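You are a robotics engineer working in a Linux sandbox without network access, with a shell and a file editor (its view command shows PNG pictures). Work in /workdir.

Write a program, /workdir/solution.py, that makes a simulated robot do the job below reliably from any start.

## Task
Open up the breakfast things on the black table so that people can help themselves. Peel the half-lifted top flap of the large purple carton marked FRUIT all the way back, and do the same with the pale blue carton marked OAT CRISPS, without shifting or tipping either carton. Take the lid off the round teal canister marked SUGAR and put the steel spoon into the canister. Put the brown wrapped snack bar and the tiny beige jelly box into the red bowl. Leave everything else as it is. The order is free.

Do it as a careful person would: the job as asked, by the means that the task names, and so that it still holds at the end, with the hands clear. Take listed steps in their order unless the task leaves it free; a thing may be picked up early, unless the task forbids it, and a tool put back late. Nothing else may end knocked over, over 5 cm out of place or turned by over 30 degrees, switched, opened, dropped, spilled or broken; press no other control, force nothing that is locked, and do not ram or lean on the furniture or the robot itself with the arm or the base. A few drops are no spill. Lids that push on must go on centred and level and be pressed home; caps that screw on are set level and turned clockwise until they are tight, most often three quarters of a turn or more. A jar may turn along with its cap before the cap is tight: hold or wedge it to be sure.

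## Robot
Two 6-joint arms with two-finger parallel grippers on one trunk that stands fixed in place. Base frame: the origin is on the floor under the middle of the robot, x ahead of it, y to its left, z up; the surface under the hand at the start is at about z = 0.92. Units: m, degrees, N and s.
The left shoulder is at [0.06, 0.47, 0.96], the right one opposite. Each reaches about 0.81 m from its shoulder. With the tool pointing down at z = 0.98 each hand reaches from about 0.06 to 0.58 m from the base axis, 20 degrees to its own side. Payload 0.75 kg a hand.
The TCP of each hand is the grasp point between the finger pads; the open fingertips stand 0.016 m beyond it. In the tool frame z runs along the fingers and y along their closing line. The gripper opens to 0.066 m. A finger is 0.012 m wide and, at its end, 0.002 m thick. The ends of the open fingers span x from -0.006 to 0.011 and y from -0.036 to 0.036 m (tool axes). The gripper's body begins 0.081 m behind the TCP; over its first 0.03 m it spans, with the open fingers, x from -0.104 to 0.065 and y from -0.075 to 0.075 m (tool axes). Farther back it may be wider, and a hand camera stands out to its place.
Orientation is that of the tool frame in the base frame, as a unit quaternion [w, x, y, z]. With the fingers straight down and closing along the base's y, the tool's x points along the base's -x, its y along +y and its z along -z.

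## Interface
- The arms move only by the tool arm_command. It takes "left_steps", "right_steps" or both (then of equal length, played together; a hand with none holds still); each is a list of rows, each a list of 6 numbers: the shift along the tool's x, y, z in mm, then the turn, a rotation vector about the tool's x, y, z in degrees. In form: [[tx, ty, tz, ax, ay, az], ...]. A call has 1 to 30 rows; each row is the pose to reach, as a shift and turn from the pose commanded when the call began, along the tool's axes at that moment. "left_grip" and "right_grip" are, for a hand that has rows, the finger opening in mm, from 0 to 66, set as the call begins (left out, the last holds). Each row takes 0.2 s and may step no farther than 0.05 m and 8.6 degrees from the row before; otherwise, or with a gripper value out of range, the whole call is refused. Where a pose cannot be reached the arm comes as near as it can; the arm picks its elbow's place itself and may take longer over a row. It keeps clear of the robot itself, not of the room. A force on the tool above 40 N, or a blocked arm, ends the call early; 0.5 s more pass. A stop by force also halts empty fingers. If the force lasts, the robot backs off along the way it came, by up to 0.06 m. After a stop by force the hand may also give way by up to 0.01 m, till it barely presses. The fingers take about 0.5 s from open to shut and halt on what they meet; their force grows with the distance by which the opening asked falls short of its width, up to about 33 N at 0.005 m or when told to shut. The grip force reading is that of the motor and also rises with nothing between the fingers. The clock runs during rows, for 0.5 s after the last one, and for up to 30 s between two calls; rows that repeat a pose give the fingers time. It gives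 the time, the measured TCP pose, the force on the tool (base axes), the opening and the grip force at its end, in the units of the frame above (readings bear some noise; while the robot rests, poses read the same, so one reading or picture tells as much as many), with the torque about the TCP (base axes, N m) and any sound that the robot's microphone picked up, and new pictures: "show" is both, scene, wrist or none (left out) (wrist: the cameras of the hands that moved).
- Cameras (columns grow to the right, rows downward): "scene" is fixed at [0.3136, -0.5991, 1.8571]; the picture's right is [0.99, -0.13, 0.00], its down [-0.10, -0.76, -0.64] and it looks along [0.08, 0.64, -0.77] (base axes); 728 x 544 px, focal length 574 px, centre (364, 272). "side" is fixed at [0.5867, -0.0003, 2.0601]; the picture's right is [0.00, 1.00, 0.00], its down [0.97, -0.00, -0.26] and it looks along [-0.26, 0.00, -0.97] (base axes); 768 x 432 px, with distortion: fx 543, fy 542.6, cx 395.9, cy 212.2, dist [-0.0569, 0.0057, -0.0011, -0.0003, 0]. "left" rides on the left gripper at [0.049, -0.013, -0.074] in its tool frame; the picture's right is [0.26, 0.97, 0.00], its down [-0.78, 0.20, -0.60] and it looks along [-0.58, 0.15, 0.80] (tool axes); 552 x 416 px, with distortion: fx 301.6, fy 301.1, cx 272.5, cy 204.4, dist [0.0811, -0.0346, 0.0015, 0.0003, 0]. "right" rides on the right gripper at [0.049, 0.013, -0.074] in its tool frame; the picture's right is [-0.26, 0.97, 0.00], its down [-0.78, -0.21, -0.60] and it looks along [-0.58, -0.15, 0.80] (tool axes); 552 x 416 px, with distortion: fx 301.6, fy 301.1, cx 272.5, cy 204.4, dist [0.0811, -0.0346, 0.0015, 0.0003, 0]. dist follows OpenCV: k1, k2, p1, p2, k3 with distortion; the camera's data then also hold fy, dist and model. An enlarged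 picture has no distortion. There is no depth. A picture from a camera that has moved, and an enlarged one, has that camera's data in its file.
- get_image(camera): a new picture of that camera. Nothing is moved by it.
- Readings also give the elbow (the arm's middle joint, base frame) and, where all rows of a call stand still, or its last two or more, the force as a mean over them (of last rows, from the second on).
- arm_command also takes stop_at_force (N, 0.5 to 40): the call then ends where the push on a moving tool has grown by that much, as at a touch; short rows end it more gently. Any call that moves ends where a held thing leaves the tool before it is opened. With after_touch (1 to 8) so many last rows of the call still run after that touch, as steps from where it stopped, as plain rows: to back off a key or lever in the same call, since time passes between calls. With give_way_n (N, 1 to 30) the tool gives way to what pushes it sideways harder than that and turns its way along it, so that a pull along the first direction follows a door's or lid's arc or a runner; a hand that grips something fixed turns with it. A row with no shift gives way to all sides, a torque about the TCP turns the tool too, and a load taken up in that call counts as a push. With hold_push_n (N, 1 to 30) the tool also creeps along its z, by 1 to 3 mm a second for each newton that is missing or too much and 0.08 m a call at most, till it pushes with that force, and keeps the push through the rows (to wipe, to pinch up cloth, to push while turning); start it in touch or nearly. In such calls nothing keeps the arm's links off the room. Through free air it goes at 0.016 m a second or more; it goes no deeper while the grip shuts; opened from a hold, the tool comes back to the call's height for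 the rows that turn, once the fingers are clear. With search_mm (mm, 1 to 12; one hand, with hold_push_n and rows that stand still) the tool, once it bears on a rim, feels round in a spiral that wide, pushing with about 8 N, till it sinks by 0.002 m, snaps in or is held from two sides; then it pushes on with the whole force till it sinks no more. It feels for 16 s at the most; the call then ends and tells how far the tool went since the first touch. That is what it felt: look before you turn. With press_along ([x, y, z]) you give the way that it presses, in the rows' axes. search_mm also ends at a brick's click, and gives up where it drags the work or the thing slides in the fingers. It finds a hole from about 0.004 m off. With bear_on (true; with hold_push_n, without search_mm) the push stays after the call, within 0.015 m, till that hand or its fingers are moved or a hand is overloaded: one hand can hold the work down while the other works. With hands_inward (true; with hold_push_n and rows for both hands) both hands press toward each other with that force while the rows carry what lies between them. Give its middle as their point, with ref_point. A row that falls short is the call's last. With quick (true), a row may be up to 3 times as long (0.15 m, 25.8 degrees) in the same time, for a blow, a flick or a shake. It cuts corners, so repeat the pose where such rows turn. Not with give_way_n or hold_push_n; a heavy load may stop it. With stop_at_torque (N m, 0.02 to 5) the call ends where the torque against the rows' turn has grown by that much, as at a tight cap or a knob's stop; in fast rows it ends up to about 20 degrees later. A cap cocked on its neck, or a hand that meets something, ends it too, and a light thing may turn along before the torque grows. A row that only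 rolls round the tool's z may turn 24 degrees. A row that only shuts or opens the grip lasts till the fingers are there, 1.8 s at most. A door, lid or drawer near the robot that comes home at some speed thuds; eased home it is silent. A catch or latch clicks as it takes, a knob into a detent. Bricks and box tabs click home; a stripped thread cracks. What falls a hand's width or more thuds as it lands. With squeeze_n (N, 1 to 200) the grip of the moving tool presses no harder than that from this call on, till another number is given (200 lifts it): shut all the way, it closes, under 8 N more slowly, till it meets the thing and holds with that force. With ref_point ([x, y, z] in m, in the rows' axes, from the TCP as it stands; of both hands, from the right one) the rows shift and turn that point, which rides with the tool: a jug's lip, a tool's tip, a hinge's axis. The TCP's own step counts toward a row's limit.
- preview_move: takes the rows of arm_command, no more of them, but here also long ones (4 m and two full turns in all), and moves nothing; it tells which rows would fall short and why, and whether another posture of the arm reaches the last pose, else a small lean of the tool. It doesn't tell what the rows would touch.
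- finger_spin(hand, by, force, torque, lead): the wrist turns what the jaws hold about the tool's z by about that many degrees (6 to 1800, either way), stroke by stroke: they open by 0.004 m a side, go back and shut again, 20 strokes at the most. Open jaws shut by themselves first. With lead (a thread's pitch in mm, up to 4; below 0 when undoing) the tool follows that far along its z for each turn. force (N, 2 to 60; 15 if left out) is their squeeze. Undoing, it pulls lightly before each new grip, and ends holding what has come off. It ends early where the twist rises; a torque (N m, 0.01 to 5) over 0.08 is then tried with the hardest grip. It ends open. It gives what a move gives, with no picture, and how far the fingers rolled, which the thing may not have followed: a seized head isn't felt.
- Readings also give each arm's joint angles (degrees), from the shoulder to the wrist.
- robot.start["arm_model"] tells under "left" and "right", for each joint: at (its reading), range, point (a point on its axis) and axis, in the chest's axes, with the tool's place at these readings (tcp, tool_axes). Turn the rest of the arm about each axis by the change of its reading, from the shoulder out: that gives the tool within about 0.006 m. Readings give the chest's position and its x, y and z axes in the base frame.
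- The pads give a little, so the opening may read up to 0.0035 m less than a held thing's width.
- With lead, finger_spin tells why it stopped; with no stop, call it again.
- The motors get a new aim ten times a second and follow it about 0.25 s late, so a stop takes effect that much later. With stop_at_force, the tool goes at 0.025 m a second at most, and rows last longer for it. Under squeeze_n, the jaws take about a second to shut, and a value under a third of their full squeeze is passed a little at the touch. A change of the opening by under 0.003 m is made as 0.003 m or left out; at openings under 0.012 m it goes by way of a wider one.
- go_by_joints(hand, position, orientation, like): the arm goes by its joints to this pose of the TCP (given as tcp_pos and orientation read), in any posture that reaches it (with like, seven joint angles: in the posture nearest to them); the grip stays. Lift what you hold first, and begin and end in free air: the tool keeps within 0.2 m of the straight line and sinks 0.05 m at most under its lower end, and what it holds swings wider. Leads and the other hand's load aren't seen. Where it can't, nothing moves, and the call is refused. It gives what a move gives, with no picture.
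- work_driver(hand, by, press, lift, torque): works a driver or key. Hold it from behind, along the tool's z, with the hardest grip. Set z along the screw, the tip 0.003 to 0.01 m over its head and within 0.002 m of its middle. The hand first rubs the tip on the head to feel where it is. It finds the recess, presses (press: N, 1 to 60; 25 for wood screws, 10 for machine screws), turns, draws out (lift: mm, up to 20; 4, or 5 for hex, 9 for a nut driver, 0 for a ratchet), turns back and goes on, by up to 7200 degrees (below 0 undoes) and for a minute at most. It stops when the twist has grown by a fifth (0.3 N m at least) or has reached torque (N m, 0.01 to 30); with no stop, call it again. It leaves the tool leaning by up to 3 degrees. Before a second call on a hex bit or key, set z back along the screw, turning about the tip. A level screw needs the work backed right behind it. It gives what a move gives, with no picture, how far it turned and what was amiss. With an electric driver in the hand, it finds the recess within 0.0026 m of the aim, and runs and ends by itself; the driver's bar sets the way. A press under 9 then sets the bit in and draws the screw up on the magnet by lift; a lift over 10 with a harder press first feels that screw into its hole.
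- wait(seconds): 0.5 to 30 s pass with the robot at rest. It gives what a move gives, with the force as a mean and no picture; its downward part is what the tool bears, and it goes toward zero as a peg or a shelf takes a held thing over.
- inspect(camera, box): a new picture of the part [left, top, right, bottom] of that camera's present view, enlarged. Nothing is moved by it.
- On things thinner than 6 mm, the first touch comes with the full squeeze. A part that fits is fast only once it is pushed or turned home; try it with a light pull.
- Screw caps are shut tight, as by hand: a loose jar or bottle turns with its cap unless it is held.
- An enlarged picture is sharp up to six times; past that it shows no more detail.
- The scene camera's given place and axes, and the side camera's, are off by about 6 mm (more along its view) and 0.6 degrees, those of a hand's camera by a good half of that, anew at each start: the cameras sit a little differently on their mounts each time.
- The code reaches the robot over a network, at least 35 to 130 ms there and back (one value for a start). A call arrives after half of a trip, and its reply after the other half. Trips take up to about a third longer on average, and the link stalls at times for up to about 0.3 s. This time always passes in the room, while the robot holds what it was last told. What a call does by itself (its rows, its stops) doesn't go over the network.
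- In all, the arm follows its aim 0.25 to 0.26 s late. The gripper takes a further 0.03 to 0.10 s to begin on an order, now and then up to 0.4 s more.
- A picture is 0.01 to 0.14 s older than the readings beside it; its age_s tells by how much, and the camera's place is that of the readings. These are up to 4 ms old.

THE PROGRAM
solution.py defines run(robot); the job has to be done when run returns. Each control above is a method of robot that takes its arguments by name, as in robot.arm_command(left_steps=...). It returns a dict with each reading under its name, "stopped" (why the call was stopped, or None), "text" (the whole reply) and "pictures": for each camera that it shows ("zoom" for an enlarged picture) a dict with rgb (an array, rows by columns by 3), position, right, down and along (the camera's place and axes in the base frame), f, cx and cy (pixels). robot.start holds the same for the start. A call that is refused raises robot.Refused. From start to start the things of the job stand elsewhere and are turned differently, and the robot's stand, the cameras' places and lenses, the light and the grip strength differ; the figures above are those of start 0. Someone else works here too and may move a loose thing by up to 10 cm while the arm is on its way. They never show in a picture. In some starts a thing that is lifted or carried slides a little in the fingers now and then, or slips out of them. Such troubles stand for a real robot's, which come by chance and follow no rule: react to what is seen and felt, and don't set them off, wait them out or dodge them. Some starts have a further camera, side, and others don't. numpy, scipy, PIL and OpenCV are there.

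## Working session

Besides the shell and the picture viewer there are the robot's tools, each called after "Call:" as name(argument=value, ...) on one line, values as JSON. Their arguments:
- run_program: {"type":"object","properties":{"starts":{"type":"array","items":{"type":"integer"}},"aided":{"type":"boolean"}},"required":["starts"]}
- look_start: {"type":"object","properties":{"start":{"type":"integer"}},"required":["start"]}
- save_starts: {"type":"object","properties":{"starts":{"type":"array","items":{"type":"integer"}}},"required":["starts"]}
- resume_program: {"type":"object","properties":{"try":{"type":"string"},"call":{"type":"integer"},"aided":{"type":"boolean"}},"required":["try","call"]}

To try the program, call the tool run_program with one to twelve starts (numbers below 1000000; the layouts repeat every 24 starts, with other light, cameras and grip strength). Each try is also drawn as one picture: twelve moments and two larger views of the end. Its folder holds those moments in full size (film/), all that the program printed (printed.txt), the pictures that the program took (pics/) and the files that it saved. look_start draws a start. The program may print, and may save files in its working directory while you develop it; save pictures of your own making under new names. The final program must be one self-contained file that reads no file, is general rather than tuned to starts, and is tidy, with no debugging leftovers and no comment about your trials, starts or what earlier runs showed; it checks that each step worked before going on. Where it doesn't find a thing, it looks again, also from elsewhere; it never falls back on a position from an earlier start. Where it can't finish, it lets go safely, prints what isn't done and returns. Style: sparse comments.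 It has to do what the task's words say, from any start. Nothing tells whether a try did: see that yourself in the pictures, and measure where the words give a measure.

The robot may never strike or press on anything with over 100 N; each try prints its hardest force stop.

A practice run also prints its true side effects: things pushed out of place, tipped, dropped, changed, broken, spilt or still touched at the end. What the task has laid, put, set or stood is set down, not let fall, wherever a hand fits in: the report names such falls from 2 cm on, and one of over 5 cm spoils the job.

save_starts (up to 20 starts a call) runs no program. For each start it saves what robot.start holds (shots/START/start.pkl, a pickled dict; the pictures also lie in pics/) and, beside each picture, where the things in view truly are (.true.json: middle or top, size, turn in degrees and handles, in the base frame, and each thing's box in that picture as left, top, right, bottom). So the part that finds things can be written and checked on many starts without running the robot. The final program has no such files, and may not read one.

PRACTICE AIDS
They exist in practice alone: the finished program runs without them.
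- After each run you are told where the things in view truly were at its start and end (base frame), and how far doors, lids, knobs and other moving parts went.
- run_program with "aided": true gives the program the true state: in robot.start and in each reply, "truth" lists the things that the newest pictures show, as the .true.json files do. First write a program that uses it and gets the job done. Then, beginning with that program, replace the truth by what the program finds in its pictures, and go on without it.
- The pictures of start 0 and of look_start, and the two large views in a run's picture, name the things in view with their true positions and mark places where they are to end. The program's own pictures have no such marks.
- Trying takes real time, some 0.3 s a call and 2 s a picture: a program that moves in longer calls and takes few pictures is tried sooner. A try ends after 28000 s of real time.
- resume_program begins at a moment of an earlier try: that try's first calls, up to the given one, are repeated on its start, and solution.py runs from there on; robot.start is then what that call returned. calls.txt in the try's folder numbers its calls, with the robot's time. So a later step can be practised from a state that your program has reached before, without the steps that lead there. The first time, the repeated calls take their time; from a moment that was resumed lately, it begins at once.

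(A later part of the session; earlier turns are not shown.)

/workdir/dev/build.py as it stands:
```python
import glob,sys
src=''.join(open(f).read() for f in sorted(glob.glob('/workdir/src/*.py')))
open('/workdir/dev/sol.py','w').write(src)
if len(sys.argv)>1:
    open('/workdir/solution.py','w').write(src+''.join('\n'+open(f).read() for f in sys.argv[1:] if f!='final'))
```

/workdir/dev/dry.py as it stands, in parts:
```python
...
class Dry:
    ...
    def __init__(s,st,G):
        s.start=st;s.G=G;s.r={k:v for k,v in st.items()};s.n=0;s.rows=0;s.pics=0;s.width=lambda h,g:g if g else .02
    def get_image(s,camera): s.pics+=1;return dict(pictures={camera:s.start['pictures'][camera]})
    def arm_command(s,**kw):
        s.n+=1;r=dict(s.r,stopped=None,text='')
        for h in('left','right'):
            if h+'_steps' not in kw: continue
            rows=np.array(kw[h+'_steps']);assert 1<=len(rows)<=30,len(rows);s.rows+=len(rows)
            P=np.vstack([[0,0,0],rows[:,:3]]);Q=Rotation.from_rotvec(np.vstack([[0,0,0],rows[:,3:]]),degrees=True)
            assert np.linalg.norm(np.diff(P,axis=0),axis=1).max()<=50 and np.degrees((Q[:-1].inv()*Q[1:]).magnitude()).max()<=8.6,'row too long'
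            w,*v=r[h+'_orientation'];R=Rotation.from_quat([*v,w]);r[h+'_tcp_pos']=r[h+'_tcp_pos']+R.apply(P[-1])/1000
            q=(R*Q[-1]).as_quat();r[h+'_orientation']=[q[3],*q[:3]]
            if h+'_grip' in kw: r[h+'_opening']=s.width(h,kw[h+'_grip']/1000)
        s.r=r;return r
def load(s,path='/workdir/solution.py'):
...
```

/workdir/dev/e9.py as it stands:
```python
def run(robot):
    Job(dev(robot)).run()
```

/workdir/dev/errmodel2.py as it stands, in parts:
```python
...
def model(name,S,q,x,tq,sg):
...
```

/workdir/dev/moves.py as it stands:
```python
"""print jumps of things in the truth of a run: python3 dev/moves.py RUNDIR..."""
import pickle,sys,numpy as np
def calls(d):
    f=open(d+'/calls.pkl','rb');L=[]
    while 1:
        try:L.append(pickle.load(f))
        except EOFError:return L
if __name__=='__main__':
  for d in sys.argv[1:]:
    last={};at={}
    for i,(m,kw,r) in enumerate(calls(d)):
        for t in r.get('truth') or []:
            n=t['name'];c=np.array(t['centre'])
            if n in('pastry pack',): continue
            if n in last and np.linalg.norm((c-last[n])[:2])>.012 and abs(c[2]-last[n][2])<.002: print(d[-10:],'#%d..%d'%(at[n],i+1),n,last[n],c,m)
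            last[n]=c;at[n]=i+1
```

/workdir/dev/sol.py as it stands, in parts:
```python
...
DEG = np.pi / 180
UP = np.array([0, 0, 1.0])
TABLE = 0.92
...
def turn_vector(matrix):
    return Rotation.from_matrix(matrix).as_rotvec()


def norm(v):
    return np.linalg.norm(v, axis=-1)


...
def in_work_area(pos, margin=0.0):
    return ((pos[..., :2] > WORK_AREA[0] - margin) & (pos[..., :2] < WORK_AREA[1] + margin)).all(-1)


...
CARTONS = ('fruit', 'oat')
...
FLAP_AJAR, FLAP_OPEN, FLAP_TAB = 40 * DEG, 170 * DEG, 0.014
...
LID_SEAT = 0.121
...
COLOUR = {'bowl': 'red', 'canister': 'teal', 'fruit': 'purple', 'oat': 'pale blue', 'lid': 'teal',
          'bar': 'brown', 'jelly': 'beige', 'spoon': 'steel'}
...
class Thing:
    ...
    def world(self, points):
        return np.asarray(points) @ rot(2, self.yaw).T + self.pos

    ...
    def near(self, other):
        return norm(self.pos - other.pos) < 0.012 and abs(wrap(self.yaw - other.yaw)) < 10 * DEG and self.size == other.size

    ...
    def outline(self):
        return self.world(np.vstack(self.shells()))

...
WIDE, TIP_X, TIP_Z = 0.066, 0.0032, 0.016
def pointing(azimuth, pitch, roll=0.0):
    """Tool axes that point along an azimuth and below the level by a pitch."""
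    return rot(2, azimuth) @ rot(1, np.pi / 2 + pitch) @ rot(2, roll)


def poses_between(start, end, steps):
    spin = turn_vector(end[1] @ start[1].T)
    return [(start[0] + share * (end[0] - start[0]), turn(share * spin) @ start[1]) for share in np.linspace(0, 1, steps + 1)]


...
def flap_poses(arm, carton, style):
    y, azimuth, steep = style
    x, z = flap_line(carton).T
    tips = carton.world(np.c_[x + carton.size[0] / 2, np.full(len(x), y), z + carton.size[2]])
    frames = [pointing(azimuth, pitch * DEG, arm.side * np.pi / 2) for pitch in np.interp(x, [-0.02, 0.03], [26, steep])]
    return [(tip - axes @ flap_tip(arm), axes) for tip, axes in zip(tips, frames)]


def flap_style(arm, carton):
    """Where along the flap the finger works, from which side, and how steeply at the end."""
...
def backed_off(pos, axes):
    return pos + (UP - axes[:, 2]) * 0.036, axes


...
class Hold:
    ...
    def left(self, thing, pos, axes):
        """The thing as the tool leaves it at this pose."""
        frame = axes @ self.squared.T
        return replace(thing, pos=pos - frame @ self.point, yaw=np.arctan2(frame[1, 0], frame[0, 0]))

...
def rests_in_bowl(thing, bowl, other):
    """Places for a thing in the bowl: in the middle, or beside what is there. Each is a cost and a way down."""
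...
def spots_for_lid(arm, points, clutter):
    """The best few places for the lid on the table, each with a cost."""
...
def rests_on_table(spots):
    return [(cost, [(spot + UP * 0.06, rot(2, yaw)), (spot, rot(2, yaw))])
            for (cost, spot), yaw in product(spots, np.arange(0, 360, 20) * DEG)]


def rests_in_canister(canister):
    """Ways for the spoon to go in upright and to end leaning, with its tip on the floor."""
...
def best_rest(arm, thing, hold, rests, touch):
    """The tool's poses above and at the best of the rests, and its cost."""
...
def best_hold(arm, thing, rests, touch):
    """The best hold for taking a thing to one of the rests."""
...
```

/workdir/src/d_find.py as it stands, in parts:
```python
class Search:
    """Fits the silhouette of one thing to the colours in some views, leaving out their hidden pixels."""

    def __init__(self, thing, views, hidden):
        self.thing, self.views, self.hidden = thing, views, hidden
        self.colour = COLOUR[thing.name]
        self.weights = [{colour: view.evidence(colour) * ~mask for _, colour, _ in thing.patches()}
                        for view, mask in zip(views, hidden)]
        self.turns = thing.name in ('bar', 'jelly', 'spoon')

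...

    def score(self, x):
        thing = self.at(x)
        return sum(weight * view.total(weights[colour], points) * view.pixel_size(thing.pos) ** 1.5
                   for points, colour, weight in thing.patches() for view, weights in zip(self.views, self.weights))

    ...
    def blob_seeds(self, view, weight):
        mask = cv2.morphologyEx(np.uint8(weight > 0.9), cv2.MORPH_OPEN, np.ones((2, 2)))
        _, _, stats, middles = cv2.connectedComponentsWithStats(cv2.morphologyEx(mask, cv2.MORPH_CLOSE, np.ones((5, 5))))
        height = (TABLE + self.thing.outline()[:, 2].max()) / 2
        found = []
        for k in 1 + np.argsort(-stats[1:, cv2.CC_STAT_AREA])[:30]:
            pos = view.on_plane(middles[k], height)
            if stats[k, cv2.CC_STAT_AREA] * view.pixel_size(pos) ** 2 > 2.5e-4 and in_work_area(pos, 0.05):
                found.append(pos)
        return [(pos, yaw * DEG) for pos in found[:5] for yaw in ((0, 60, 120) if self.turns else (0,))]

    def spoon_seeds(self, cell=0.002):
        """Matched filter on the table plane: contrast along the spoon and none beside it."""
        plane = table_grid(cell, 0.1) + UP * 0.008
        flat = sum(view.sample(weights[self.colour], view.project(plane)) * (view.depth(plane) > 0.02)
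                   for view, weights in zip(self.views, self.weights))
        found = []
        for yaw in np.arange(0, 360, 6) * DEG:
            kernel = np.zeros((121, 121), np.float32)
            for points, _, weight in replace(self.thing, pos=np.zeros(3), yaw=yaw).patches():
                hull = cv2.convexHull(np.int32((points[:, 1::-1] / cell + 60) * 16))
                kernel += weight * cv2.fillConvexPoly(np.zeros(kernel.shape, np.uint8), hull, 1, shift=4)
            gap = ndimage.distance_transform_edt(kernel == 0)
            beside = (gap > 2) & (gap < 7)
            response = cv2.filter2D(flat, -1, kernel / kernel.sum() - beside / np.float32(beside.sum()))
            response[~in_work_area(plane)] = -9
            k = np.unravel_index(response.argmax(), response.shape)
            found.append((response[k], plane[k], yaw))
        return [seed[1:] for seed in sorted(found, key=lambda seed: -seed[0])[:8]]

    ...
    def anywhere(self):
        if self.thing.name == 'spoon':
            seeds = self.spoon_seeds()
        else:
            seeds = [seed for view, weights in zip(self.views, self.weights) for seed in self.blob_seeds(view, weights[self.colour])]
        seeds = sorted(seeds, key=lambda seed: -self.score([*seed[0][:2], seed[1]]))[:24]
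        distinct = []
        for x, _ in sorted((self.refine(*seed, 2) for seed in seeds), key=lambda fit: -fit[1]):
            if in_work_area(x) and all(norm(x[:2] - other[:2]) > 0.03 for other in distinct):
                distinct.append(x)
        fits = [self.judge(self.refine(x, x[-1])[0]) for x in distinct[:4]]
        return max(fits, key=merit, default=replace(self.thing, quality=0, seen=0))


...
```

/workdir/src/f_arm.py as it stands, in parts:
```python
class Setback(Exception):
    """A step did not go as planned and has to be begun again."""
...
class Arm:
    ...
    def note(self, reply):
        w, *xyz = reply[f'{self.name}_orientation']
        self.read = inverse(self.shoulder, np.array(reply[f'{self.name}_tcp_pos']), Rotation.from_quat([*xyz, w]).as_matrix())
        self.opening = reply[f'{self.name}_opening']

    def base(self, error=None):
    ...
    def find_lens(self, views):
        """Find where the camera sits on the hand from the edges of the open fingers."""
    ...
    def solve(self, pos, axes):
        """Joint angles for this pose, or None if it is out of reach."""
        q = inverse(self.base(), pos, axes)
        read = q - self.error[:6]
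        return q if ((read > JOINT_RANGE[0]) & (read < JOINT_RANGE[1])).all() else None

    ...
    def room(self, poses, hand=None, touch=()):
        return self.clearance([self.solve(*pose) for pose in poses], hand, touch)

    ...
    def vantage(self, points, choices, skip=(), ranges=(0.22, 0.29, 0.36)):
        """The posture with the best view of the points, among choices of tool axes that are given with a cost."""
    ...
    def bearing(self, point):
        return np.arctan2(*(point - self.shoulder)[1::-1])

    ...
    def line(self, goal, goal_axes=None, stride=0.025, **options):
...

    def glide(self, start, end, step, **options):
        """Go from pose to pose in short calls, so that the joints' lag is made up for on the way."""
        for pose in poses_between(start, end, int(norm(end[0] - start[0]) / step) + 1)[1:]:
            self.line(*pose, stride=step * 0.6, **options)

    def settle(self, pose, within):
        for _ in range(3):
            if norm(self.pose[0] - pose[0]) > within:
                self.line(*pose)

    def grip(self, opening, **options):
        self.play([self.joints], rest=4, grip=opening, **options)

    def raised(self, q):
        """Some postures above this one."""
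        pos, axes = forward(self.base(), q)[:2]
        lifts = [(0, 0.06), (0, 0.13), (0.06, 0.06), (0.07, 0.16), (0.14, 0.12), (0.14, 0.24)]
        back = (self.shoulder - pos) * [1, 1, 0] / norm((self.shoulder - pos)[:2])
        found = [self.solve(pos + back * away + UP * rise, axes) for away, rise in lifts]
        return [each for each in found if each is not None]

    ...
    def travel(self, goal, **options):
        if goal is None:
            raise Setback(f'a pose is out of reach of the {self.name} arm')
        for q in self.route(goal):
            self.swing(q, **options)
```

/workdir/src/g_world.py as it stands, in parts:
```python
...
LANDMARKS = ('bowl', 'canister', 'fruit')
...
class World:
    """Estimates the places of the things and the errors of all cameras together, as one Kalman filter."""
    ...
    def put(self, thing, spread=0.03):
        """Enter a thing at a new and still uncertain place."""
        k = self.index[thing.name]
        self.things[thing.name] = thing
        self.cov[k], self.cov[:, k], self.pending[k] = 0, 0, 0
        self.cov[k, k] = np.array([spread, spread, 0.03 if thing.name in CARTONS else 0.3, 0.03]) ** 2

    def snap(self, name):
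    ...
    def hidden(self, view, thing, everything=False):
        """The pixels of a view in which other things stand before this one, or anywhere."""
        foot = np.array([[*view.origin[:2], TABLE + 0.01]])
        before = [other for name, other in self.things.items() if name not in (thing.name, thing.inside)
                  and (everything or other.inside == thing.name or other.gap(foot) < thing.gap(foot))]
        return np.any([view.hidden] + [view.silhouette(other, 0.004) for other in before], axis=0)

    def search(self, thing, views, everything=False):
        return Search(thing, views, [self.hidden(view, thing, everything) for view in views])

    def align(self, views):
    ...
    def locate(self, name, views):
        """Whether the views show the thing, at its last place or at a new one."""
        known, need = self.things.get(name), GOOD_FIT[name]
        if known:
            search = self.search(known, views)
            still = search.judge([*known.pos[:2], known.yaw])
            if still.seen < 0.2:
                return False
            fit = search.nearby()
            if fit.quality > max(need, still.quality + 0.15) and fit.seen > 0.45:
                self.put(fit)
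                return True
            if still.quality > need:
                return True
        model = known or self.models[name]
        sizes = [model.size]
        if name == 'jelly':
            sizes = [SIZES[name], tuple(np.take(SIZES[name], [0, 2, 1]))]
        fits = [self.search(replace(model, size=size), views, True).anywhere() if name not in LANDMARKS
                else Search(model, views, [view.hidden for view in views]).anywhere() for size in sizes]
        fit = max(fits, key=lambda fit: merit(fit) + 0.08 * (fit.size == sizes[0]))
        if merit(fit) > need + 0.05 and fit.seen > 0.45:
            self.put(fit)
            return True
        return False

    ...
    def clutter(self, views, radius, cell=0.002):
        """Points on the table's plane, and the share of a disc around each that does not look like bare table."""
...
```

```bash
cd /workdir
python3 - <<'E'
p='src/f_arm.py';s=open(p).read()
s=s.replace("""        self.opening = reply[f'{self.name}_opening']
""","""        self.opening, self.squeeze = reply[f'{self.name}_opening'], reply[f'{self.name}_grasp_force']
""")
s=s.replace('''    def glide(self, start, end, step, **options):
        """Go from pose to pose in short calls, so that the joints' lag is made up for on the way."""
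        for pose in poses_between(start, end, int(norm(end[0] - start[0]) / step) + 1)[1:]:
            self.line(*pose, stride=step * 0.6, **options)
''','''    def glide(self, start, end, step, lag=1.0):
        """Go from pose to pose in short calls, which make up for the joints' lag. Returns the way left if held back."""
        way = end[0] - start[0]
        for number, pose in enumerate(poses_between(start, end, int(norm(way) / step) + 1)[1:]):
            self.line(*pose, stride=step * 0.6)
            if number > 1 and (pose[0] - self.pose[0]) @ way > lag * norm(way):
                return norm(end[0] - self.pose[0])
        return 0.0
''')
s=s.replace('''    def raised(self, q):''','''    def pinch(self, width, force):
        """Shut the fingers by small steps, so that they never press much harder than this."""
        for opening in np.arange(width + 0.004, width - 0.015, -0.0031):
            self.grip(opening, squeeze_n=force * 1.5)
            if self.squeeze > force * 0.7:
                return

    def withdraw(self):
        pos, axes = self.pose
        moves = [(UP - axes[:, 2]) * 0.036, UP * 0.01 - axes[:, 2] * 0.055, UP * 0.06, UP * 0.03]
        ways = [poses_between((pos, axes), (pos + move, axes), 3)[1:] for move in moves]
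        gaps = [self.room(way) + self.room(way[-1:]) for way in ways]
        if self.room([(pos, axes)]) < 0.03 and max(gaps) > -1:
            self.line(*ways[np.argmax(gaps)][-1], stride=0.012)

    def raised(self, q):''')
open(p,'w').write(s)

p='src/d_find.py';s=open(p).read()
s=s.replace('''    def __init__(self, thing, views, hidden):
        self.thing, self.views, self.hidden = thing, views, hidden
''','''    def __init__(self, thing, views, hidden, within=9.0):
        self.thing, self.views, self.hidden, self.within = thing, views, hidden, within
''')
s=s.replace('''    def score(self, x):''','''    def allowed(self, pos, margin=0.0):
        return in_work_area(pos, margin) & (norm(pos[..., :2] - self.thing.pos[:2]) < self.within + margin)

    def score(self, x):''')
s=s.replace("2.5e-4 and in_work_area(pos, 0.05)","2.5e-4 and self.allowed(pos, 0.05)")
s=s.replace("response[~in_work_area(plane)] = -9","response[~self.allowed(plane)] = -9")
s=s.replace("if in_work_area(x) and all(","if self.allowed(x) and all(")
open(p,'w').write(s)

p='src/g_world.py';s=open(p).read()
s=s.replace('''    def search(self, thing, views, everything=False):
        return Search(thing, views, [self.hidden(view, thing, everything) for view in views])
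''','''    def search(self, thing, views, everything=False, within=9.0):
        return Search(thing, views, [self.hidden(view, thing, everything) for view in views], within)
''')
s=s.replace('''        model = known or self.models[name]
        sizes = [model.size]''','''        model, within = known or self.models[name], 0.16 if known else 9
        sizes = [model.size]''')
s=s.replace('''views, True).anywhere() if name not in LANDMARKS
                else Search(model, views, [view.hidden for view in views]).anywhere()''','''views, True, within).anywhere() if name not in LANDMARKS
                else Search(model, views, [view.hidden for view in views], within).anywhere()''')
open(p,'w').write(s)
E
cat > src/i_job.py <<'E'


# ---------------------------------------------------------------- the job

SURVEY = [(0.21, 0.28, 1.22, -35, 80, 0), (0.32, 0.41, 1.24, -35, 70, 60), (0.36, 0.36, 1.23, 10, 75, 100)]
HANDS = {'bar': 'right', 'jelly': 'right', 'oat': 'right', 'fruit': 'left', 'lid': 'left', 'spoon': 'left'}
GOALS = {'bar': ('bowl', 'jelly'), 'jelly': ('bowl', 'bar'), 'lid': ('table',), 'spoon': ('canister',)}
TRIES = 6


class Job:
    def __init__(self, robot):
        self.robot, self.world = robot, World(robot)
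        self.things, self.arms = self.world.things, self.world.arms
        self.done, self.unsure, self.held = set(), set(), None

    def park(self, arm):
        if norm(arm.read - arm.home) > 0.2:
            arm.travel(arm.home + arm.error[:6], grip=WIDE)

    def study(self, views, names):
        found = self.world.study(views, names)
        self.unsure -= set(found)
        return found

    def survey(self, names):
        for arm in self.arms.values():
            self.park(arm)
        views = [self.world.snap(name) for name in self.world.fixed]
        for arm in self.arms.values():
            for x, y, z, azimuth, pitch, roll in SURVEY:
                axes = pointing(azimuth * arm.side * DEG, pitch * DEG, roll * arm.side * DEG)
                arm.travel(arm.solve(np.array([x, y * arm.side, z]), axes), grip=WIDE)
                views.append(self.world.snap(arm.name))
            arm.find_lens(views[-len(SURVEY):])
            self.park(arm)
        found = self.study(views, names)
        self.clutter = self.world.clutter(views, 0.066)
        return found

    def look(self, arm, name):
        """Make sure that the thing is still where it was."""
        before = self.things[name]
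        if not self.study([self.world.snap(arm.name), self.world.snap('scene')], [name]):
            self.unsure.add(name)
            raise Setback(f'the {name} is not in view')
        if not before.near(self.things[name]):
            raise Setback(f'the {name} has moved')

    def face(self, arm, name, axes=None):
        """Bring the hand's camera to where it sees the whole thing, if possible with these tool axes."""
        thing = self.things[name]
        choices = [(abs(pitch - 75) / 200 + abs(roll) / 1000, pointing(arm.bearing(thing.pos), pitch * DEG, roll * DEG))
                   for pitch in (50, 65, 80) for roll in range(-150, 151, 50)]
        if axes is not None:
            choices = [(norm(turn_vector(each @ axes.T)) / 5, each) for each in [axes] + [each for _, each in choices]]
        points = thing.outline()
        arm.travel(arm.vantage(points[::len(points) // 30 + 1], choices, (name, thing.inside)), grip=WIDE)

    def find(self, arm, name):
        if name in self.unsure and name in self.things:
            self.face(arm, name)
            self.study([self.world.snap(camera) for camera in (arm.name, *self.world.fixed)], [name])
        if (name in self.unsure or name not in self.things) and not self.survey([name]):
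            raise Setback(f'the {name} was not found')

    def open_flap(self, arm, name):
        self.find(arm, name)
        style = flap_style(arm, self.things[name])
        arm.travel(arm.solve(*flap_poses(arm, self.things[name], style)[0]), grip=WIDE)
        self.look(arm, name)
        arm.glide(*flap_poses(arm, self.things[name], style)[:2], 0.012)
        self.look(arm, name)
        poses = flap_poses(arm, self.things[name], style)
        arm.settle(poses[1], 0.004)
        for start, end in zip(poses[1:], poses[2:]):
            arm.glide(start, end, 0.0055)
        pos, axes = arm.pose
        arm.line(pos + UP * 0.04 - axes[:, 2] * 0.02)
        self.things[name] = replace(self.things[name], flap=FLAP_OPEN)
        arm.travel(arm.solve(*poses[0]))
        self.look(arm, name)

    def rests(self, arm, thing):
        if thing.name == 'lid':
            return rests_on_table(spots_for_lid(arm, *self.clutter))
        if thing.name == 'spoon':
            return rests_in_canister(self.things['canister'])
        other = self.things.get(GOALS[thing.name][1])
        return rests_in_bowl(thing, self.things['bowl'], other if other and other.inside else None)

    def target(self, name):
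        if name == 'lid' and self.things['canister'].covered:
            return replace(self.world.models['lid'], pos=self.things['canister'].pos + UP * LID_SEAT)
        return self.things[name]

    def pick(self, arm, name):
        mark = 'canister' if name == 'lid' and self.things['canister'].covered else name
        self.find(arm, mark)
        hold = best_hold(arm, self.target(name), self.rests(arm, self.target(name)), GOALS[name])
        if name == 'spoon':
            self.face(arm, name, hold.poses(self.target(name))[0][1])
            self.look(arm, mark)
        arm.travel(arm.solve(*hold.poses(self.target(name))[0]), grip=WIDE)
        self.look(arm, mark)
        hover, grasp = hold.poses(self.target(name))
        arm.line(*hover)
        arm.glide(hover, poses_between(hover, grasp, 2)[1], 0.012)
        self.look(arm, mark)
        thing = self.target(name)
        hover, (pos, axes) = hold.poses(thing)
        half = poses_between(hover, (pos, axes), 2)[1]
        arm.line(*half, grip=hold.opening)
        if arm.glide(half, (pos - UP * 0.002 * (name == 'spoon'), axes), 0.006, 0.004) > 0.008:
            raise Setback(f'something is in the way to the {name}')
        if name == 'jelly':
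            arm.pinch(hold.width, 3.5)
        else:
            arm.grip(0, squeeze_n=14 if name == 'bar' else 200)
        arm.load, self.held = hold.load(thing), (thing, hold)
        if self.things.pop(name, None) is None:
            self.things['canister'].covered = False
        if not self.holding(arm):
            raise Setback(f'the fingers missed the {name}')
        arm.line(arm.pose[0] + UP * 0.022, stride=0.008)
        arm.line(*hover)

    def holding(self, arm):
        return arm.opening > 0.4 * self.held[1].width and arm.squeeze > 1.2

    def place(self, arm, thing, hold):
        goal = GOALS[thing.name]

        def plan():
            poses, _ = best_rest(arm, thing, hold, self.rests(arm, thing), goal)
            if poses is None:
                raise Setback(f'no way to put the {thing.name} down')
            return poses

        above, rest = plan()
        arm.travel(arm.solve(*above))
        if goal[0] in self.things:
            self.look(arm, goal[0])
            above, rest = plan()
        arm.line(*above)
        low = poses_between(above, rest, int(norm(above[0] - rest[0]) / 0.024))[-2]
        arm.glide(above, low, 0.015)
        if goal[0] in self.things:
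            self.look(arm, goal[0])
        arm.glide(low, rest, 0.005, 0.0035)
        if not self.holding(arm):
            raise Setback(f'the {thing.name} has slipped')
        arm.load, self.held = None, None
        arm.grip(arm.opening + (0.016 if 'bowl' in goal else 0.028), squeeze_n=200)
        arm.line(*backed_off(*arm.pose), stride=0.012)
        if thing.name != 'spoon':
            self.world.put(replace(hold.left(thing, *rest), inside='bowl' * ('bowl' in goal)))
        self.face(arm, goal[0] if goal[0] in self.things else thing.name)
        self.study([self.world.snap(camera) for camera in (arm.name, *self.world.fixed)], [goal[0], thing.name] if thing.name != 'spoon' else goal)

    def recover(self, arm):
        if self.held and not self.holding(arm):
            thing, hold = self.held
            arm.load, self.held = None, None
            if thing.name == 'lid' and norm(arm.pose[0] - hold.poses(thing)[1][0]) < 0.015:
                self.things['canister'].covered = True
            else:
                self.world.put(replace(hold.left(thing, *arm.pose), pos=np.r_[arm.pose[0][:2], TABLE]))
                self.unsure.add(thing.name)
            arm.grip(hold.opening, squeeze_n=200)
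        arm.withdraw()

    def attempt(self, name):
        arm = self.arms[HANDS[name]]
        for number in range(TRIES):
            try:
                if number:
                    self.recover(arm)
                if name in CARTONS:
                    self.open_flap(arm, name)
                else:
                    if not self.held:
                        self.pick(arm, name)
                    self.place(arm, *self.held)
                self.done.add(name)
                return
            except (Setback, self.robot.Refused) as trouble:
                print(f'{name}: {trouble}')

    def run(self):
        self.survey([name for name in COLOUR if name != 'lid'])
        for name, hand in HANDS.items():
            for other in self.arms.values():
                if other.name != hand:
                    self.park(other)
            self.attempt(name)
        for arm in self.arms.values():
            self.park(arm)


def run(robot):
    Job(robot).run()
E
python3 - <<'E'
p='/workdir/dev/dry.py';s=open(p).read()
s=s.replace("s.width=lambda h,g:g if g else .02","s.width=lambda h,g:g if g else .02")
s=s.replace("r[h+'_opening']=s.width(h,kw[h+'_grip']/1000)","r[h+'_opening']=s.width(h,kw[h+'_grip']/1000);r[h+'_grasp_force']=5*(kw.get('squeeze_n',200)<100 or kw[h+'_grip']==0)")
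open(p,'w').write(s)
E
python3 dev/build.py final; OMP_NUM_THREADS=1 timeout 550 python3 dev/dry.py 0 1 3 4 5 10
```

```text
L0 calls 231 rows 936 pics 62 t6 
L1 calls 232 rows 940 pics 62 t6 
L3 calls 232 rows 949 pics 62 t6 
L4 calls 230 rows 925 pics 62 t5 
L5 calls 233 rows 910 pics 62 t5 
L10 calls 238 rows 1045 pics 62 t6 
```

```bash
cd /workdir; python3 dev/build.py dev/rec.py dev/e9.py
```

```text
(no output)
```

Call:
run_program(starts=[0,1,3,4,5,10], aided=true)

```text
start 0: the program ran to its end; ended at 539 s after 445 calls; force stops 0; side effects: jelly box broken; picture: runs/016_start0/film.png
truly, at the start (base frame, m): pastry box flap middle [0.552, 0.208, 1.13], turned to 39.6 degrees (shut 0.0, open 170.0); oat cereal box flap middle [0.552, -0.042, 1.135], turned to 39.8 degrees (shut 0.0, open 170.0); canister middle [0.386, 0.162, 0.987], turned 76.0 degrees; spoon middle [0.343, 0.324, 0.929], turned 164.0 degrees; snack bar middle [0.341, -0.225, 0.931], turned 60.0 degrees; bowl middle [0.364, -0.055, 0.946], turned 172.0 degrees; jelly box middle [0.565, -0.3, 0.945], turned -176.0 degrees; lid middle [0.386, 0.162, 1.063], turned 76.0 degrees; sponge middle [0.57, -0.495, 0.936]; pastry pack middle [0.539, 0.262, 0.994], turned -90.0 degrees; raisin box middle [0.347, -0.788, 0.987], turned 0.0 degrees; pastry pack middle [0.561, 0.262, 0.994], turned -90.0 degrees; camera power brick middle [0.595, 0.385, 0.935], turned -90.0 degrees; pastry box middle [0.55, 0.208, 1.015], turned -90.0 degrees; shortbread box middle [0.583, -0.675, 0.957], turned -87.0 degrees; can of soup middle [0.478, -0.79, 0.975], turned -70.0 degrees
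truly, at the end (base frame, m): pastry box flap middle [0.607, 0.208, 1.117], turned to 170.0 degrees (shut 0.0, open 170.0); oat cereal box flap middle [0.602, -0.042, 1.126], turned to 165.2 degrees (shut 0.0, open 170.0); canister middle [0.386, 0.162, 0.987], turned 76.0 degrees; spoon middle [0.407, 0.161, 1.009], turned 178.0 degrees; snack bar middle [0.363, -0.057, 0.96], turned 56.0 degrees; bowl middle [0.364, -0.055, 0.946], turned 171.0 degrees; jelly box middle [0.386, -0.072, 0.959], turned -124.0 degrees; lid middle [0.39, 0.403, 0.942], turned 97.0 degrees; pastry pack middle [0.539, 0.262, 0.994], turned -90.0 degrees; sponge middle [0.57, -0.495, 0.936]; pastry pack middle [0.561, 0.262, 0.994], turned -90.0 degrees; raisin box middle [0.347, -0.788, 0.987], turned 0.0 degrees; camera power brick middle [0.595, 0.385, 0.935], turned -90.0 degrees; pastry box middle [0.55, 0.208, 1.015], turned -90.0 degrees; camera mains cord middle [0.416, 0.474, 0.761]; shortbread box middle [0.583, -0.675, 0.957], turned -87.0 degrees
truly, parts that move: pastry box flap turns from 0 (shut) to 170 (open) degrees: 39.6 at the start, 39.6 to 170 on the way, 170 at the end; oat cereal box flap turns from 0 (shut) to 170 (open) degrees: 39.8 at the start, 39.8 to 170 on the way, 165.2 at the end; right table drawer slides from 0 (shut) to 330 (open) mm: 0 at the start, 0 to 0 on the way, 0 at the end; left table drawer slides from 0 (shut) to 330 (open) mm: 0 at the start, 0 to 0 on the way, 0 at the end
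jelly: the right arm was stopped: stopped in row 3 (right hand): the held thing left the tool; the commanded pose is now the measured one
jelly: the right arm was stopped: stopped in row 3 (right hand): the held thing left the tool; the commanded pose is now the measured one
jelly: the right arm was stopped: stopped in row 3 (right hand): the held thing left the tool; the commanded pose is now the measured one
jelly: the right arm was stopped: stopped in row 3 (right hand): the held thing left the tool; the commanded pose is now the measured one
jelly: the right arm was stopped: stopped in row 4 (right hand): the held thing left the tool; the commanded pose is now the measured one
spoon: the left arm was stopped: stopped in row 4 (left hand): the held thing left the tool; the commanded pose is now the measured one

start 1: the program ran to its end; ended at 407 s after 344 calls; force stops 0; side effects: none; picture: runs/016_start1/film.png
truly, at the start (base frame, m): pastry box flap middle [0.552, 0.216, 1.13], turned to 39.6 degrees (shut 0.0, open 170.0); oat cereal box flap middle [0.552, -0.034, 1.135], turned to 39.8 degrees (shut 0.0, open 170.0); canister middle [0.364, 0.15, 0.987], turned -11.0 degrees; spoon middle [0.357, 0.392, 0.929], turned -130.0 degrees; snack bar middle [0.37, -0.167, 0.931], turned -13.0 degrees; bowl middle [0.357, -0.012, 0.946], turned -86.0 degrees; jelly box middle [0.434, -0.291, 0.945], turned 28.0 degrees; raisin box middle [0.347, -0.688, 0.987], turned 0.0 degrees; can of soup middle [0.478, -0.69, 0.975], turned -70.0 degrees; lid middle [0.364, 0.15, 1.063], turned -11.0 degrees; pastry pack middle [0.539, 0.27, 0.994], turned -90.0 degrees; sponge middle [0.57, -0.395, 0.936]; shortbread box middle [0.583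, -0.575, 0.957], turned -87.0 degrees; pastry pack middle [0.561, 0.27, 0.994], turned -90.0 degrees; camera power brick middle [0.595, 0.485, 0.935], turned -90.0 degrees; rice cake box middle [0.365, -0.816, 1.005], turned -96.0 degrees
truly, at the end (base frame, m): pastry box flap middle [0.607, 0.216, 1.117], turned to 170.0 degrees (shut 0.0, open 170.0); oat cereal box flap middle [0.606, -0.036, 1.13], turned to 157.9 degrees (shut 0.0, open 170.0); canister middle [0.364, 0.15, 0.987], turned -10.0 degrees; spoon middle [0.357, 0.392, 0.929], turned -130.0 degrees; snack bar middle [0.356, -0.012, 0.962], turned 55.0 degrees; bowl middle [0.357, -0.012, 0.946], turned -86.0 degrees; jelly box middle [0.382, -0.031, 0.965], turned 56.0 degrees; raisin box middle [0.347, -0.688, 0.987], turned 0.0 degrees; lid middle [0.44, 0.303, 0.942], turned -30.0 degrees; can of soup middle [0.478, -0.69, 0.975], turned -70.0 degrees; pastry pack middle [0.539, 0.27, 0.994], turned -90.0 degrees; pastry pack middle [0.561, 0.27, 0.994], turned -90.0 degrees; camera power brick middle [0.595, 0.485, 0.935], turned -90.0 degrees; sponge middle [0.57, -0.395, 0.936]; shortbread box middle [0.583, -0.575, 0.957], turned -87.0 degrees; pastry box middle [0.55, 0.216, 1.015], turned -90.0 degrees
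truly, parts that move: pastry box flap turns from 0 (shut) to 170 (open) degrees: 39.6 at the start, 39.6 to 170 on the way, 170 at the end; oat cereal box flap turns from 0 (shut) to 170 (open) degrees: 39.8 at the start, 39.8 to 157.9 on the way, 157.9 at the end; right table drawer slides from 0 (shut) to 330 (open) mm: 0 at the start, 0 to 0 on the way, 0 at the end; left table drawer slides from 0 (shut) to 330 (open) mm: 0 at the start, 0 to 0 on the way, 0 at the end
bar: the bar has moved
bar: the bar has moved
spoon: the spoon is not in view
spoon: the spoon is not in view
spoon: the spoon is not in view
spoon: the spoon is not in view
spoon: the spoon is not in view
spoon: the spoon is not in view

start 3: the program ran to its end; ended at 387 s after 327 calls; force stops 0; side effects: jelly box broken; picture: runs/016_start3/film.png
truly, at the start (base frame, m): pastry box flap middle [0.552, 0.194, 1.13], turned to 39.6 degrees (shut 0.0, open 170.0); oat cereal box flap middle [0.552, -0.056, 1.135], turned to 39.8 degrees (shut 0.0, open 170.0); canister middle [0.417, 0.153, 0.987], turned 3.0 degrees; spoon middle [0.401, 0.288, 0.929], turned 4.0 degrees; snack bar middle [0.314, -0.204, 0.931], turned -140.0 degrees; bowl middle [0.384, -0.049, 0.946], turned 166.0 degrees; jelly box middle [0.606, -0.251, 0.945], turned 79.0 degrees; sponge middle [0.57, -0.495, 0.936]; lid middle [0.417, 0.153, 1.063], turned 3.0 degrees; raisin box middle [0.347, -0.788, 0.987], turned 0.0 degrees; camera power brick middle [0.595, 0.385, 0.935], turned -90.0 degrees; pastry pack middle [0.561, 0.248, 0.994], turned -90.0 degrees; shortbread box middle [0.583, -0.675, 0.957], turned -87.0 degrees; pastry box middle [0.55, 0.194, 1.015], turned -90.0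 degrees; can of soup middle [0.478, -0.79, 0.975], turned -70.0 degrees; right table drawer middle [0.425, -0.58, 0.781], slid to 0.0 (shut 0.0, open 0.33)
truly, at the end (base frame, m): pastry box flap middle [0.605, 0.194, 1.121], turned to 162.7 degrees (shut 0.0, open 170.0); oat cereal box flap middle [0.602, -0.056, 1.124], turned to 170.0 degrees (shut 0.0, open 170.0); canister middle [0.417, 0.154, 0.987], turned 3.0 degrees; spoon middle [0.434, 0.139, 1.01], turned 135.0 degrees; snack bar middle [0.383, -0.05, 0.962], turned -133.0 degrees; bowl middle [0.384, -0.049, 0.946], turned 167.0 degrees; jelly box middle [0.584, -0.29, 0.945], turned 78.0 degrees; lid middle [0.34, 0.402, 0.942], turned 23.0 degrees; sponge middle [0.57, -0.495, 0.936]; raisin box middle [0.347, -0.788, 0.987], turned 0.0 degrees; pastry pack middle [0.538, 0.248, 0.994], turned -90.0 degrees; camera power brick middle [0.595, 0.385, 0.935], turned -90.0 degrees; pastry pack middle [0.561, 0.248, 0.994], turned -90.0 degrees; pastry box middle [0.55, 0.194, 1.015], turned -90.0 degrees; shortbread box middle [0.583, -0.675, 0.957], turned -87.0 degrees; can of soup middle [0.478, -0.79, 0.975], turned -70.0 degrees
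truly, parts that move: pastry box flap turns from 0 (shut) to 170 (open) degrees: 39.6 at the start, 39.6 to 162.7 on the way, 162.7 at the end; oat cereal box flap turns from 0 (shut) to 170 (open) degrees: 39.8 at the start, 39.8 to 170 on the way, 170 at the end; right table drawer slides from 0 (shut) to 330 (open) mm: 0 at the start, 0 to 0 on the way, 0 at the end; left table drawer slides from 0 (shut) to 330 (open) mm: 0 at the start, 0 to 0 on the way, 0 at the end
jelly: the right arm was stopped: stopped in row 5 (right hand): the held thing left the tool; the commanded pose is now the measured one
jelly: the jelly has moved
jelly: the right arm was stopped: stopped in row 4 (right hand): the held thing left the tool; the commanded pose is now the measured one
jelly: the jelly has moved
jelly: something is in the way to the jelly
jelly: something is in the way to the jelly

start 4: the program ran to its end; ended at 472 s after 371 calls; force stops 1, the hardest at 40 N; side effects: snack bar was let fall 2 cm into its place; picture: runs/016_start4/film.png
truly, at the start (base frame, m): pastry box flap middle [0.552, 0.202, 1.13], turned to 39.6 degrees (shut 0.0, open 170.0); oat cereal box flap middle [0.552, -0.048, 1.135], turned to 39.8 degrees (shut 0.0, open 170.0); canister middle [0.371, 0.13, 0.987], turned -159.0 degrees; spoon middle [0.351, 0.26, 0.929], turned 11.0 degrees; snack bar middle [0.295, -0.18, 0.931], turned 99.0 degrees; bowl middle [0.431, -0.075, 0.946], turned 4.0 degrees; jelly box middle [0.38, -0.25, 0.945], turned -80.0 degrees; sponge middle [0.57, -0.495, 0.936]; pastry pack middle [0.539, 0.256, 0.994], turned -90.0 degrees; lid middle [0.371, 0.13, 1.063], turned -159.0 degrees; raisin box middle [0.347,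 -0.788, 0.987], turned 0.0 degrees; camera power brick middle [0.595, 0.385, 0.935], turned -90.0 degrees; pastry box middle [0.55, 0.202, 1.015], turned -90.0 degrees; shortbread box middle [0.583, -0.675, 0.957], turned -87.0 degrees; can of soup middle [0.478, -0.79, 0.975], turned -70.0 degrees; right table drawer middle [0.425, -0.58, 0.781], slid to 0.0 (shut 0.0, open 0.33)
truly, at the end (base frame, m): pastry box flap middle [0.607, 0.202, 1.117], turned to 170.0 degrees (shut 0.0, open 170.0); oat cereal box flap middle [0.601, -0.048, 1.128], turned to 160.5 degrees (shut 0.0, open 170.0); canister middle [0.371, 0.13, 0.987], turned -158.0 degrees; spoon middle [0.392, 0.148, 1.01], turned -115.0 degrees; snack bar middle [0.433, -0.076, 0.962], turned 66.0 degrees; bowl middle [0.431, -0.075, 0.946], turned 4.0 degrees; jelly box middle [0.404, -0.063, 0.964], turned -114.0 degrees; lid middle [0.348, 0.382, 0.942], turned -139.0 degrees; sponge middle [0.57, -0.495, 0.936]; pastry pack middle [0.539, 0.256, 0.994], turned -90.0 degrees; raisin box middle [0.347, -0.788, 0.987], turned 0.0 degrees; pastry pack middle [0.561, 0.256, 0.994], turned -90.0 degrees; camera power brick middle [0.595, 0.385, 0.935], turned -90.0 degrees; pastry box middle [0.55, 0.202, 1.015], turned -90.0 degrees; shortbread box middle [0.583, -0.675, 0.957], turned -87.0 degrees; can of soup middle [0.478, -0.79, 0.975], turned -70.0 degrees
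truly, parts that move: pastry box flap turns from 0 (shut) to 170 (open) degrees: 39.6 at the start, 39.6 to 170 on the way, 170 at the end; oat cereal box flap turns from 0 (shut) to 170 (open) degrees: 39.8 at the start, 39.8 to 160.5 on the way, 160.5 at the end; right table drawer slides from 0 (shut) to 330 (open) mm: 0 at the start, 0 to 0 on the way, 0 at the end; left table drawer slides from 0 (shut) to 330 (open) mm: 0 at the start, 0 to 0 on the way, 0 at the end
spoon: the left arm was stopped: stopped in row 1 (left hand): the force on the tool passed its limit at 40 N (the readings are from after the stop); the commanded pose is now the measured one
spoon: the spoon has moved
spoon: the spoon has slipped
spoon: the spoon was not found
spoon: the spoon was not found
spoon: the spoon was not found

start 5: the program ran to its end; ended at 392 s after 320 calls; force stops 0; side effects: jelly box broken; pastry box flap was not taken as far as it goes; picture: runs/016_start5/film.png
truly, at the start (base frame, m): pastry box flap middle [0.552, 0.049, 1.13], turned to 39.6 degrees (shut 0.0, open 170.0); oat cereal box flap middle [0.552, -0.201, 1.135], turned to 39.8 degrees (shut 0.0, open 170.0); canister middle [0.43, 0.032, 0.987], turned -65.0 degrees; spoon middle [0.413, 0.188, 0.929], turned -171.0 degrees; snack bar middle [0.366, -0.323, 0.931], turned -177.0 degrees; bowl middle [0.406, -0.2, 0.946], turned -180.0 degrees; jelly box middle [0.388, -0.404, 0.945], turned 47.0 degrees; raisin box middle [0.347, -0.688, 0.987], turned 0.0 degrees; can of soup middle [0.478, -0.69, 0.975], turned -70.0 degrees; sponge middle [0.57, -0.395, 0.936]; shortbread box middle [0.583, -0.575, 0.957], turned -87.0 degrees; camera power brick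 middle [0.595, 0.485, 0.935], turned -90.0 degrees; rice cake box middle [0.365, -0.816, 1.005], turned -96.0 degrees; oat cereal box middle [0.55, -0.201, 1.019], turned -90.0 degrees; right table drawer middle [0.425, -0.48, 0.781], slid to 0.0 (shut 0.0, open 0.33); camera mains cord middle [0.416, 0.574, 0.761]
truly, at the end (base frame, m): pastry box flap middle [0.615, 0.043, 1.135], turned to 129.7 degrees (shut 0.0, open 170.0); oat cereal box flap middle [0.602, -0.201, 1.125], turned to 166.9 degrees (shut 0.0, open 170.0); canister middle [0.43, 0.032, 0.987], turned -65.0 degrees; spoon middle [0.413, 0.188, 0.929], turned -171.0 degrees; snack bar middle [0.407, -0.202, 0.962], turned -137.0 degrees; bowl middle [0.406, -0.2, 0.946], turned -179.0 degrees; jelly box middle [0.387, -0.18, 0.961], turned 43.0 degrees; raisin box middle [0.347, -0.688, 0.987], turned 0.0 degrees; can of soup middle [0.478, -0.69, 0.975], turned -70.0 degrees; sponge middle [0.57, -0.395, 0.936]; shortbread box middle [0.583, -0.575, 0.957], turned -87.0 degrees; camera power brick middle [0.595, 0.485, 0.935], turned -90.0 degrees; rice cake box middle [0.365, -0.816, 1.005], turned -96.0 degrees; oat cereal box middle [0.55, -0.201, 1.019], turned -90.0 degrees; right table drawer middle [0.425, -0.48, 0.781], slid to 0.0 (shut 0.0, open 0.33); camera mains cord middle [0.416, 0.574, 0.761]
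truly, parts that move: pastry box flap turns from 0 (shut) to 170 (open) degrees: 39.6 at the start, 39.6 to 129.7 on the way, 129.7 at the end; oat cereal box flap turns from 0 (shut) to 170 (open) degrees: 39.8 at the start, 39.8 to 166.9 on the way, 166.9 at the end; right table drawer slides from 0 (shut) to 330 (open) mm: 0 at the start, 0 to 0 on the way, 0 at the end; left table drawer slides from 0 (shut) to 330 (open) mm: 0 at the start, 0 to 0 on the way, 0 at the end
jelly: the right arm was stopped: stopped in row 2 (right hand): the held thing left the tool; the commanded pose is now the measured one
jelly: the right arm was stopped: stopped in row 5 (right hand): the held thing left the tool; the commanded pose is now the measured one
jelly: the jelly has moved
lid: the canister is not in view
lid: something is in the way to the lid
lid: the canister is not in view
lid: something is in the way to the lid
lid: the canister is not in view
lid: something is in the way to the lid
spoon: no way to take the spoon
spoon: no way to take the spoon
spoon: no way to take the spoon
spoon: no way to take the spoon
spoon: no way to take the spoon
spoon: no way to take the spoon

start 10: the program ran to its end; ended at 499 s after 393 calls; force stops 0; side effects: canister/cap on the floor; canister/cap is still touched; picture: runs/016_start10/film.png
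truly, at the start (base frame, m): pastry box flap middle [0.552, 0.099, 1.13], turned to 39.6 degrees (shut 0.0, open 170.0); oat cereal box flap middle [0.552, -0.151, 1.135], turned to 39.8 degrees (shut 0.0, open 170.0); canister middle [0.362, 0.041, 0.987], turned 130.0 degrees; spoon middle [0.342, 0.276, 0.929], turned 158.0 degrees; snack bar middle [0.378, -0.337, 0.931], turned -118.0 degrees; bowl middle [0.362, -0.144, 0.946], turned 98.0 degrees; jelly box middle [0.6, -0.306, 0.945], turned -18.0 degrees; raisin box middle [0.347, -0.688, 0.987], turned 0.0 degrees; can of soup middle [0.478, -0.69, 0.975], turned -70.0 degrees; sponge middle [0.57, -0.395, 0.936]; shortbread box middle [0.583, -0.575, 0.957], turned -87.0 degrees; camera power brick middle [0.595, 0.485, 0.935], turned -90.0 degrees; rice cake box middle [0.365, -0.816, 1.005], turned -96.0 degrees; right table drawer middle [0.425, -0.48, 0.781], slid to 0.0 (shut 0.0, open 0.33); pastry pack middle [0.539, 0.153, 0.994], turned -90.0 degrees; camera mains cord middle [0.416, 0.574, 0.761]
truly, at the end (base frame, m): pastry box flap middle [0.619, 0.095, 1.117], turned to 170.0 degrees (shut 0.0, open 170.0); oat cereal box flap middle [0.602, -0.151, 1.124], turned to 170.0 degrees (shut 0.0, open 170.0); canister middle [0.362, 0.041, 0.987], turned 129.0 degrees; spoon middle [0.382, 0.009, 1.016], turned 123.0 degrees; snack bar middle [0.36, -0.143, 0.963], turned -135.0 degrees; bowl middle [0.362, -0.144, 0.946], turned 98.0 degrees; jelly box middle [0.58, -0.314, 0.945], turned -15.0 degrees; raisin box middle [0.347, -0.688, 0.987], turned 0.0 degrees; can of soup middle [0.478, -0.69, 0.975], turned -70.0 degrees; sponge middle [0.56, -0.393, 0.936]; shortbread box middle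 [0.583, -0.575, 0.957], turned -87.0 degrees; camera power brick middle [0.595, 0.485, 0.935], turned -90.0 degrees; rice cake box middle [0.365, -0.816, 1.005], turned -96.0 degrees; right table drawer middle [0.425, -0.48, 0.781], slid to 0.0 (shut 0.0, open 0.33); camera mains cord middle [0.416, 0.574, 0.761]; oat cereal box middle [0.55, -0.151, 1.019], turned -90.0 degrees
truly, parts that move: pastry box flap turns from 0 (shut) to 170 (open) degrees: 39.6 at the start, 39.6 to 170 on the way, 170 at the end; oat cereal box flap turns from 0 (shut) to 170 (open) degrees: 39.8 at the start, 39.8 to 170 on the way, 170 at the end; right table drawer slides from 0 (shut) to 330 (open) mm: 0 at the start, 0 to 0 on the way, 0 at the end; left table drawer slides from 0 (shut) to 330 (open) mm: 0 at the start, 0 to 0 on the way, -0 at the end
jelly: the right arm was stopped: stopped in row 5 (right hand): the held thing left the tool; the commanded pose is now the measured one
jelly: the jelly has moved
jelly: something is in the way to the jelly
jelly: the right arm was stopped: stopped in row 4 (right hand): the held thing left the tool; the commanded pose is now the measured one
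jelly: something is in the way to the jelly
jelly: the right arm was stopped: stopped in row 4 (right hand): the held thing left the tool; the commanded pose is now the measured one
fruit: the fruit has moved
fruit: the flap of the fruit carton is out of reach
fruit: the flap of the fruit carton is out of reach
fruit: the flap of the fruit carton is out of reach
fruit: the flap of the fruit carton is out of reach
fruit: the flap of the fruit carton is out of reach
lid: the left arm was stopped: stopped in row 1 (left hand): the held thing left the tool; the commanded pose is now the measured one
lid: no way to take the lid
lid: no way to take the lid
lid: no way to take the lid
lid: no way to take the lid
lid: no way to take the lid
spoon: something is in the way to the spoon
spoon: something is in the way to the spoon
```

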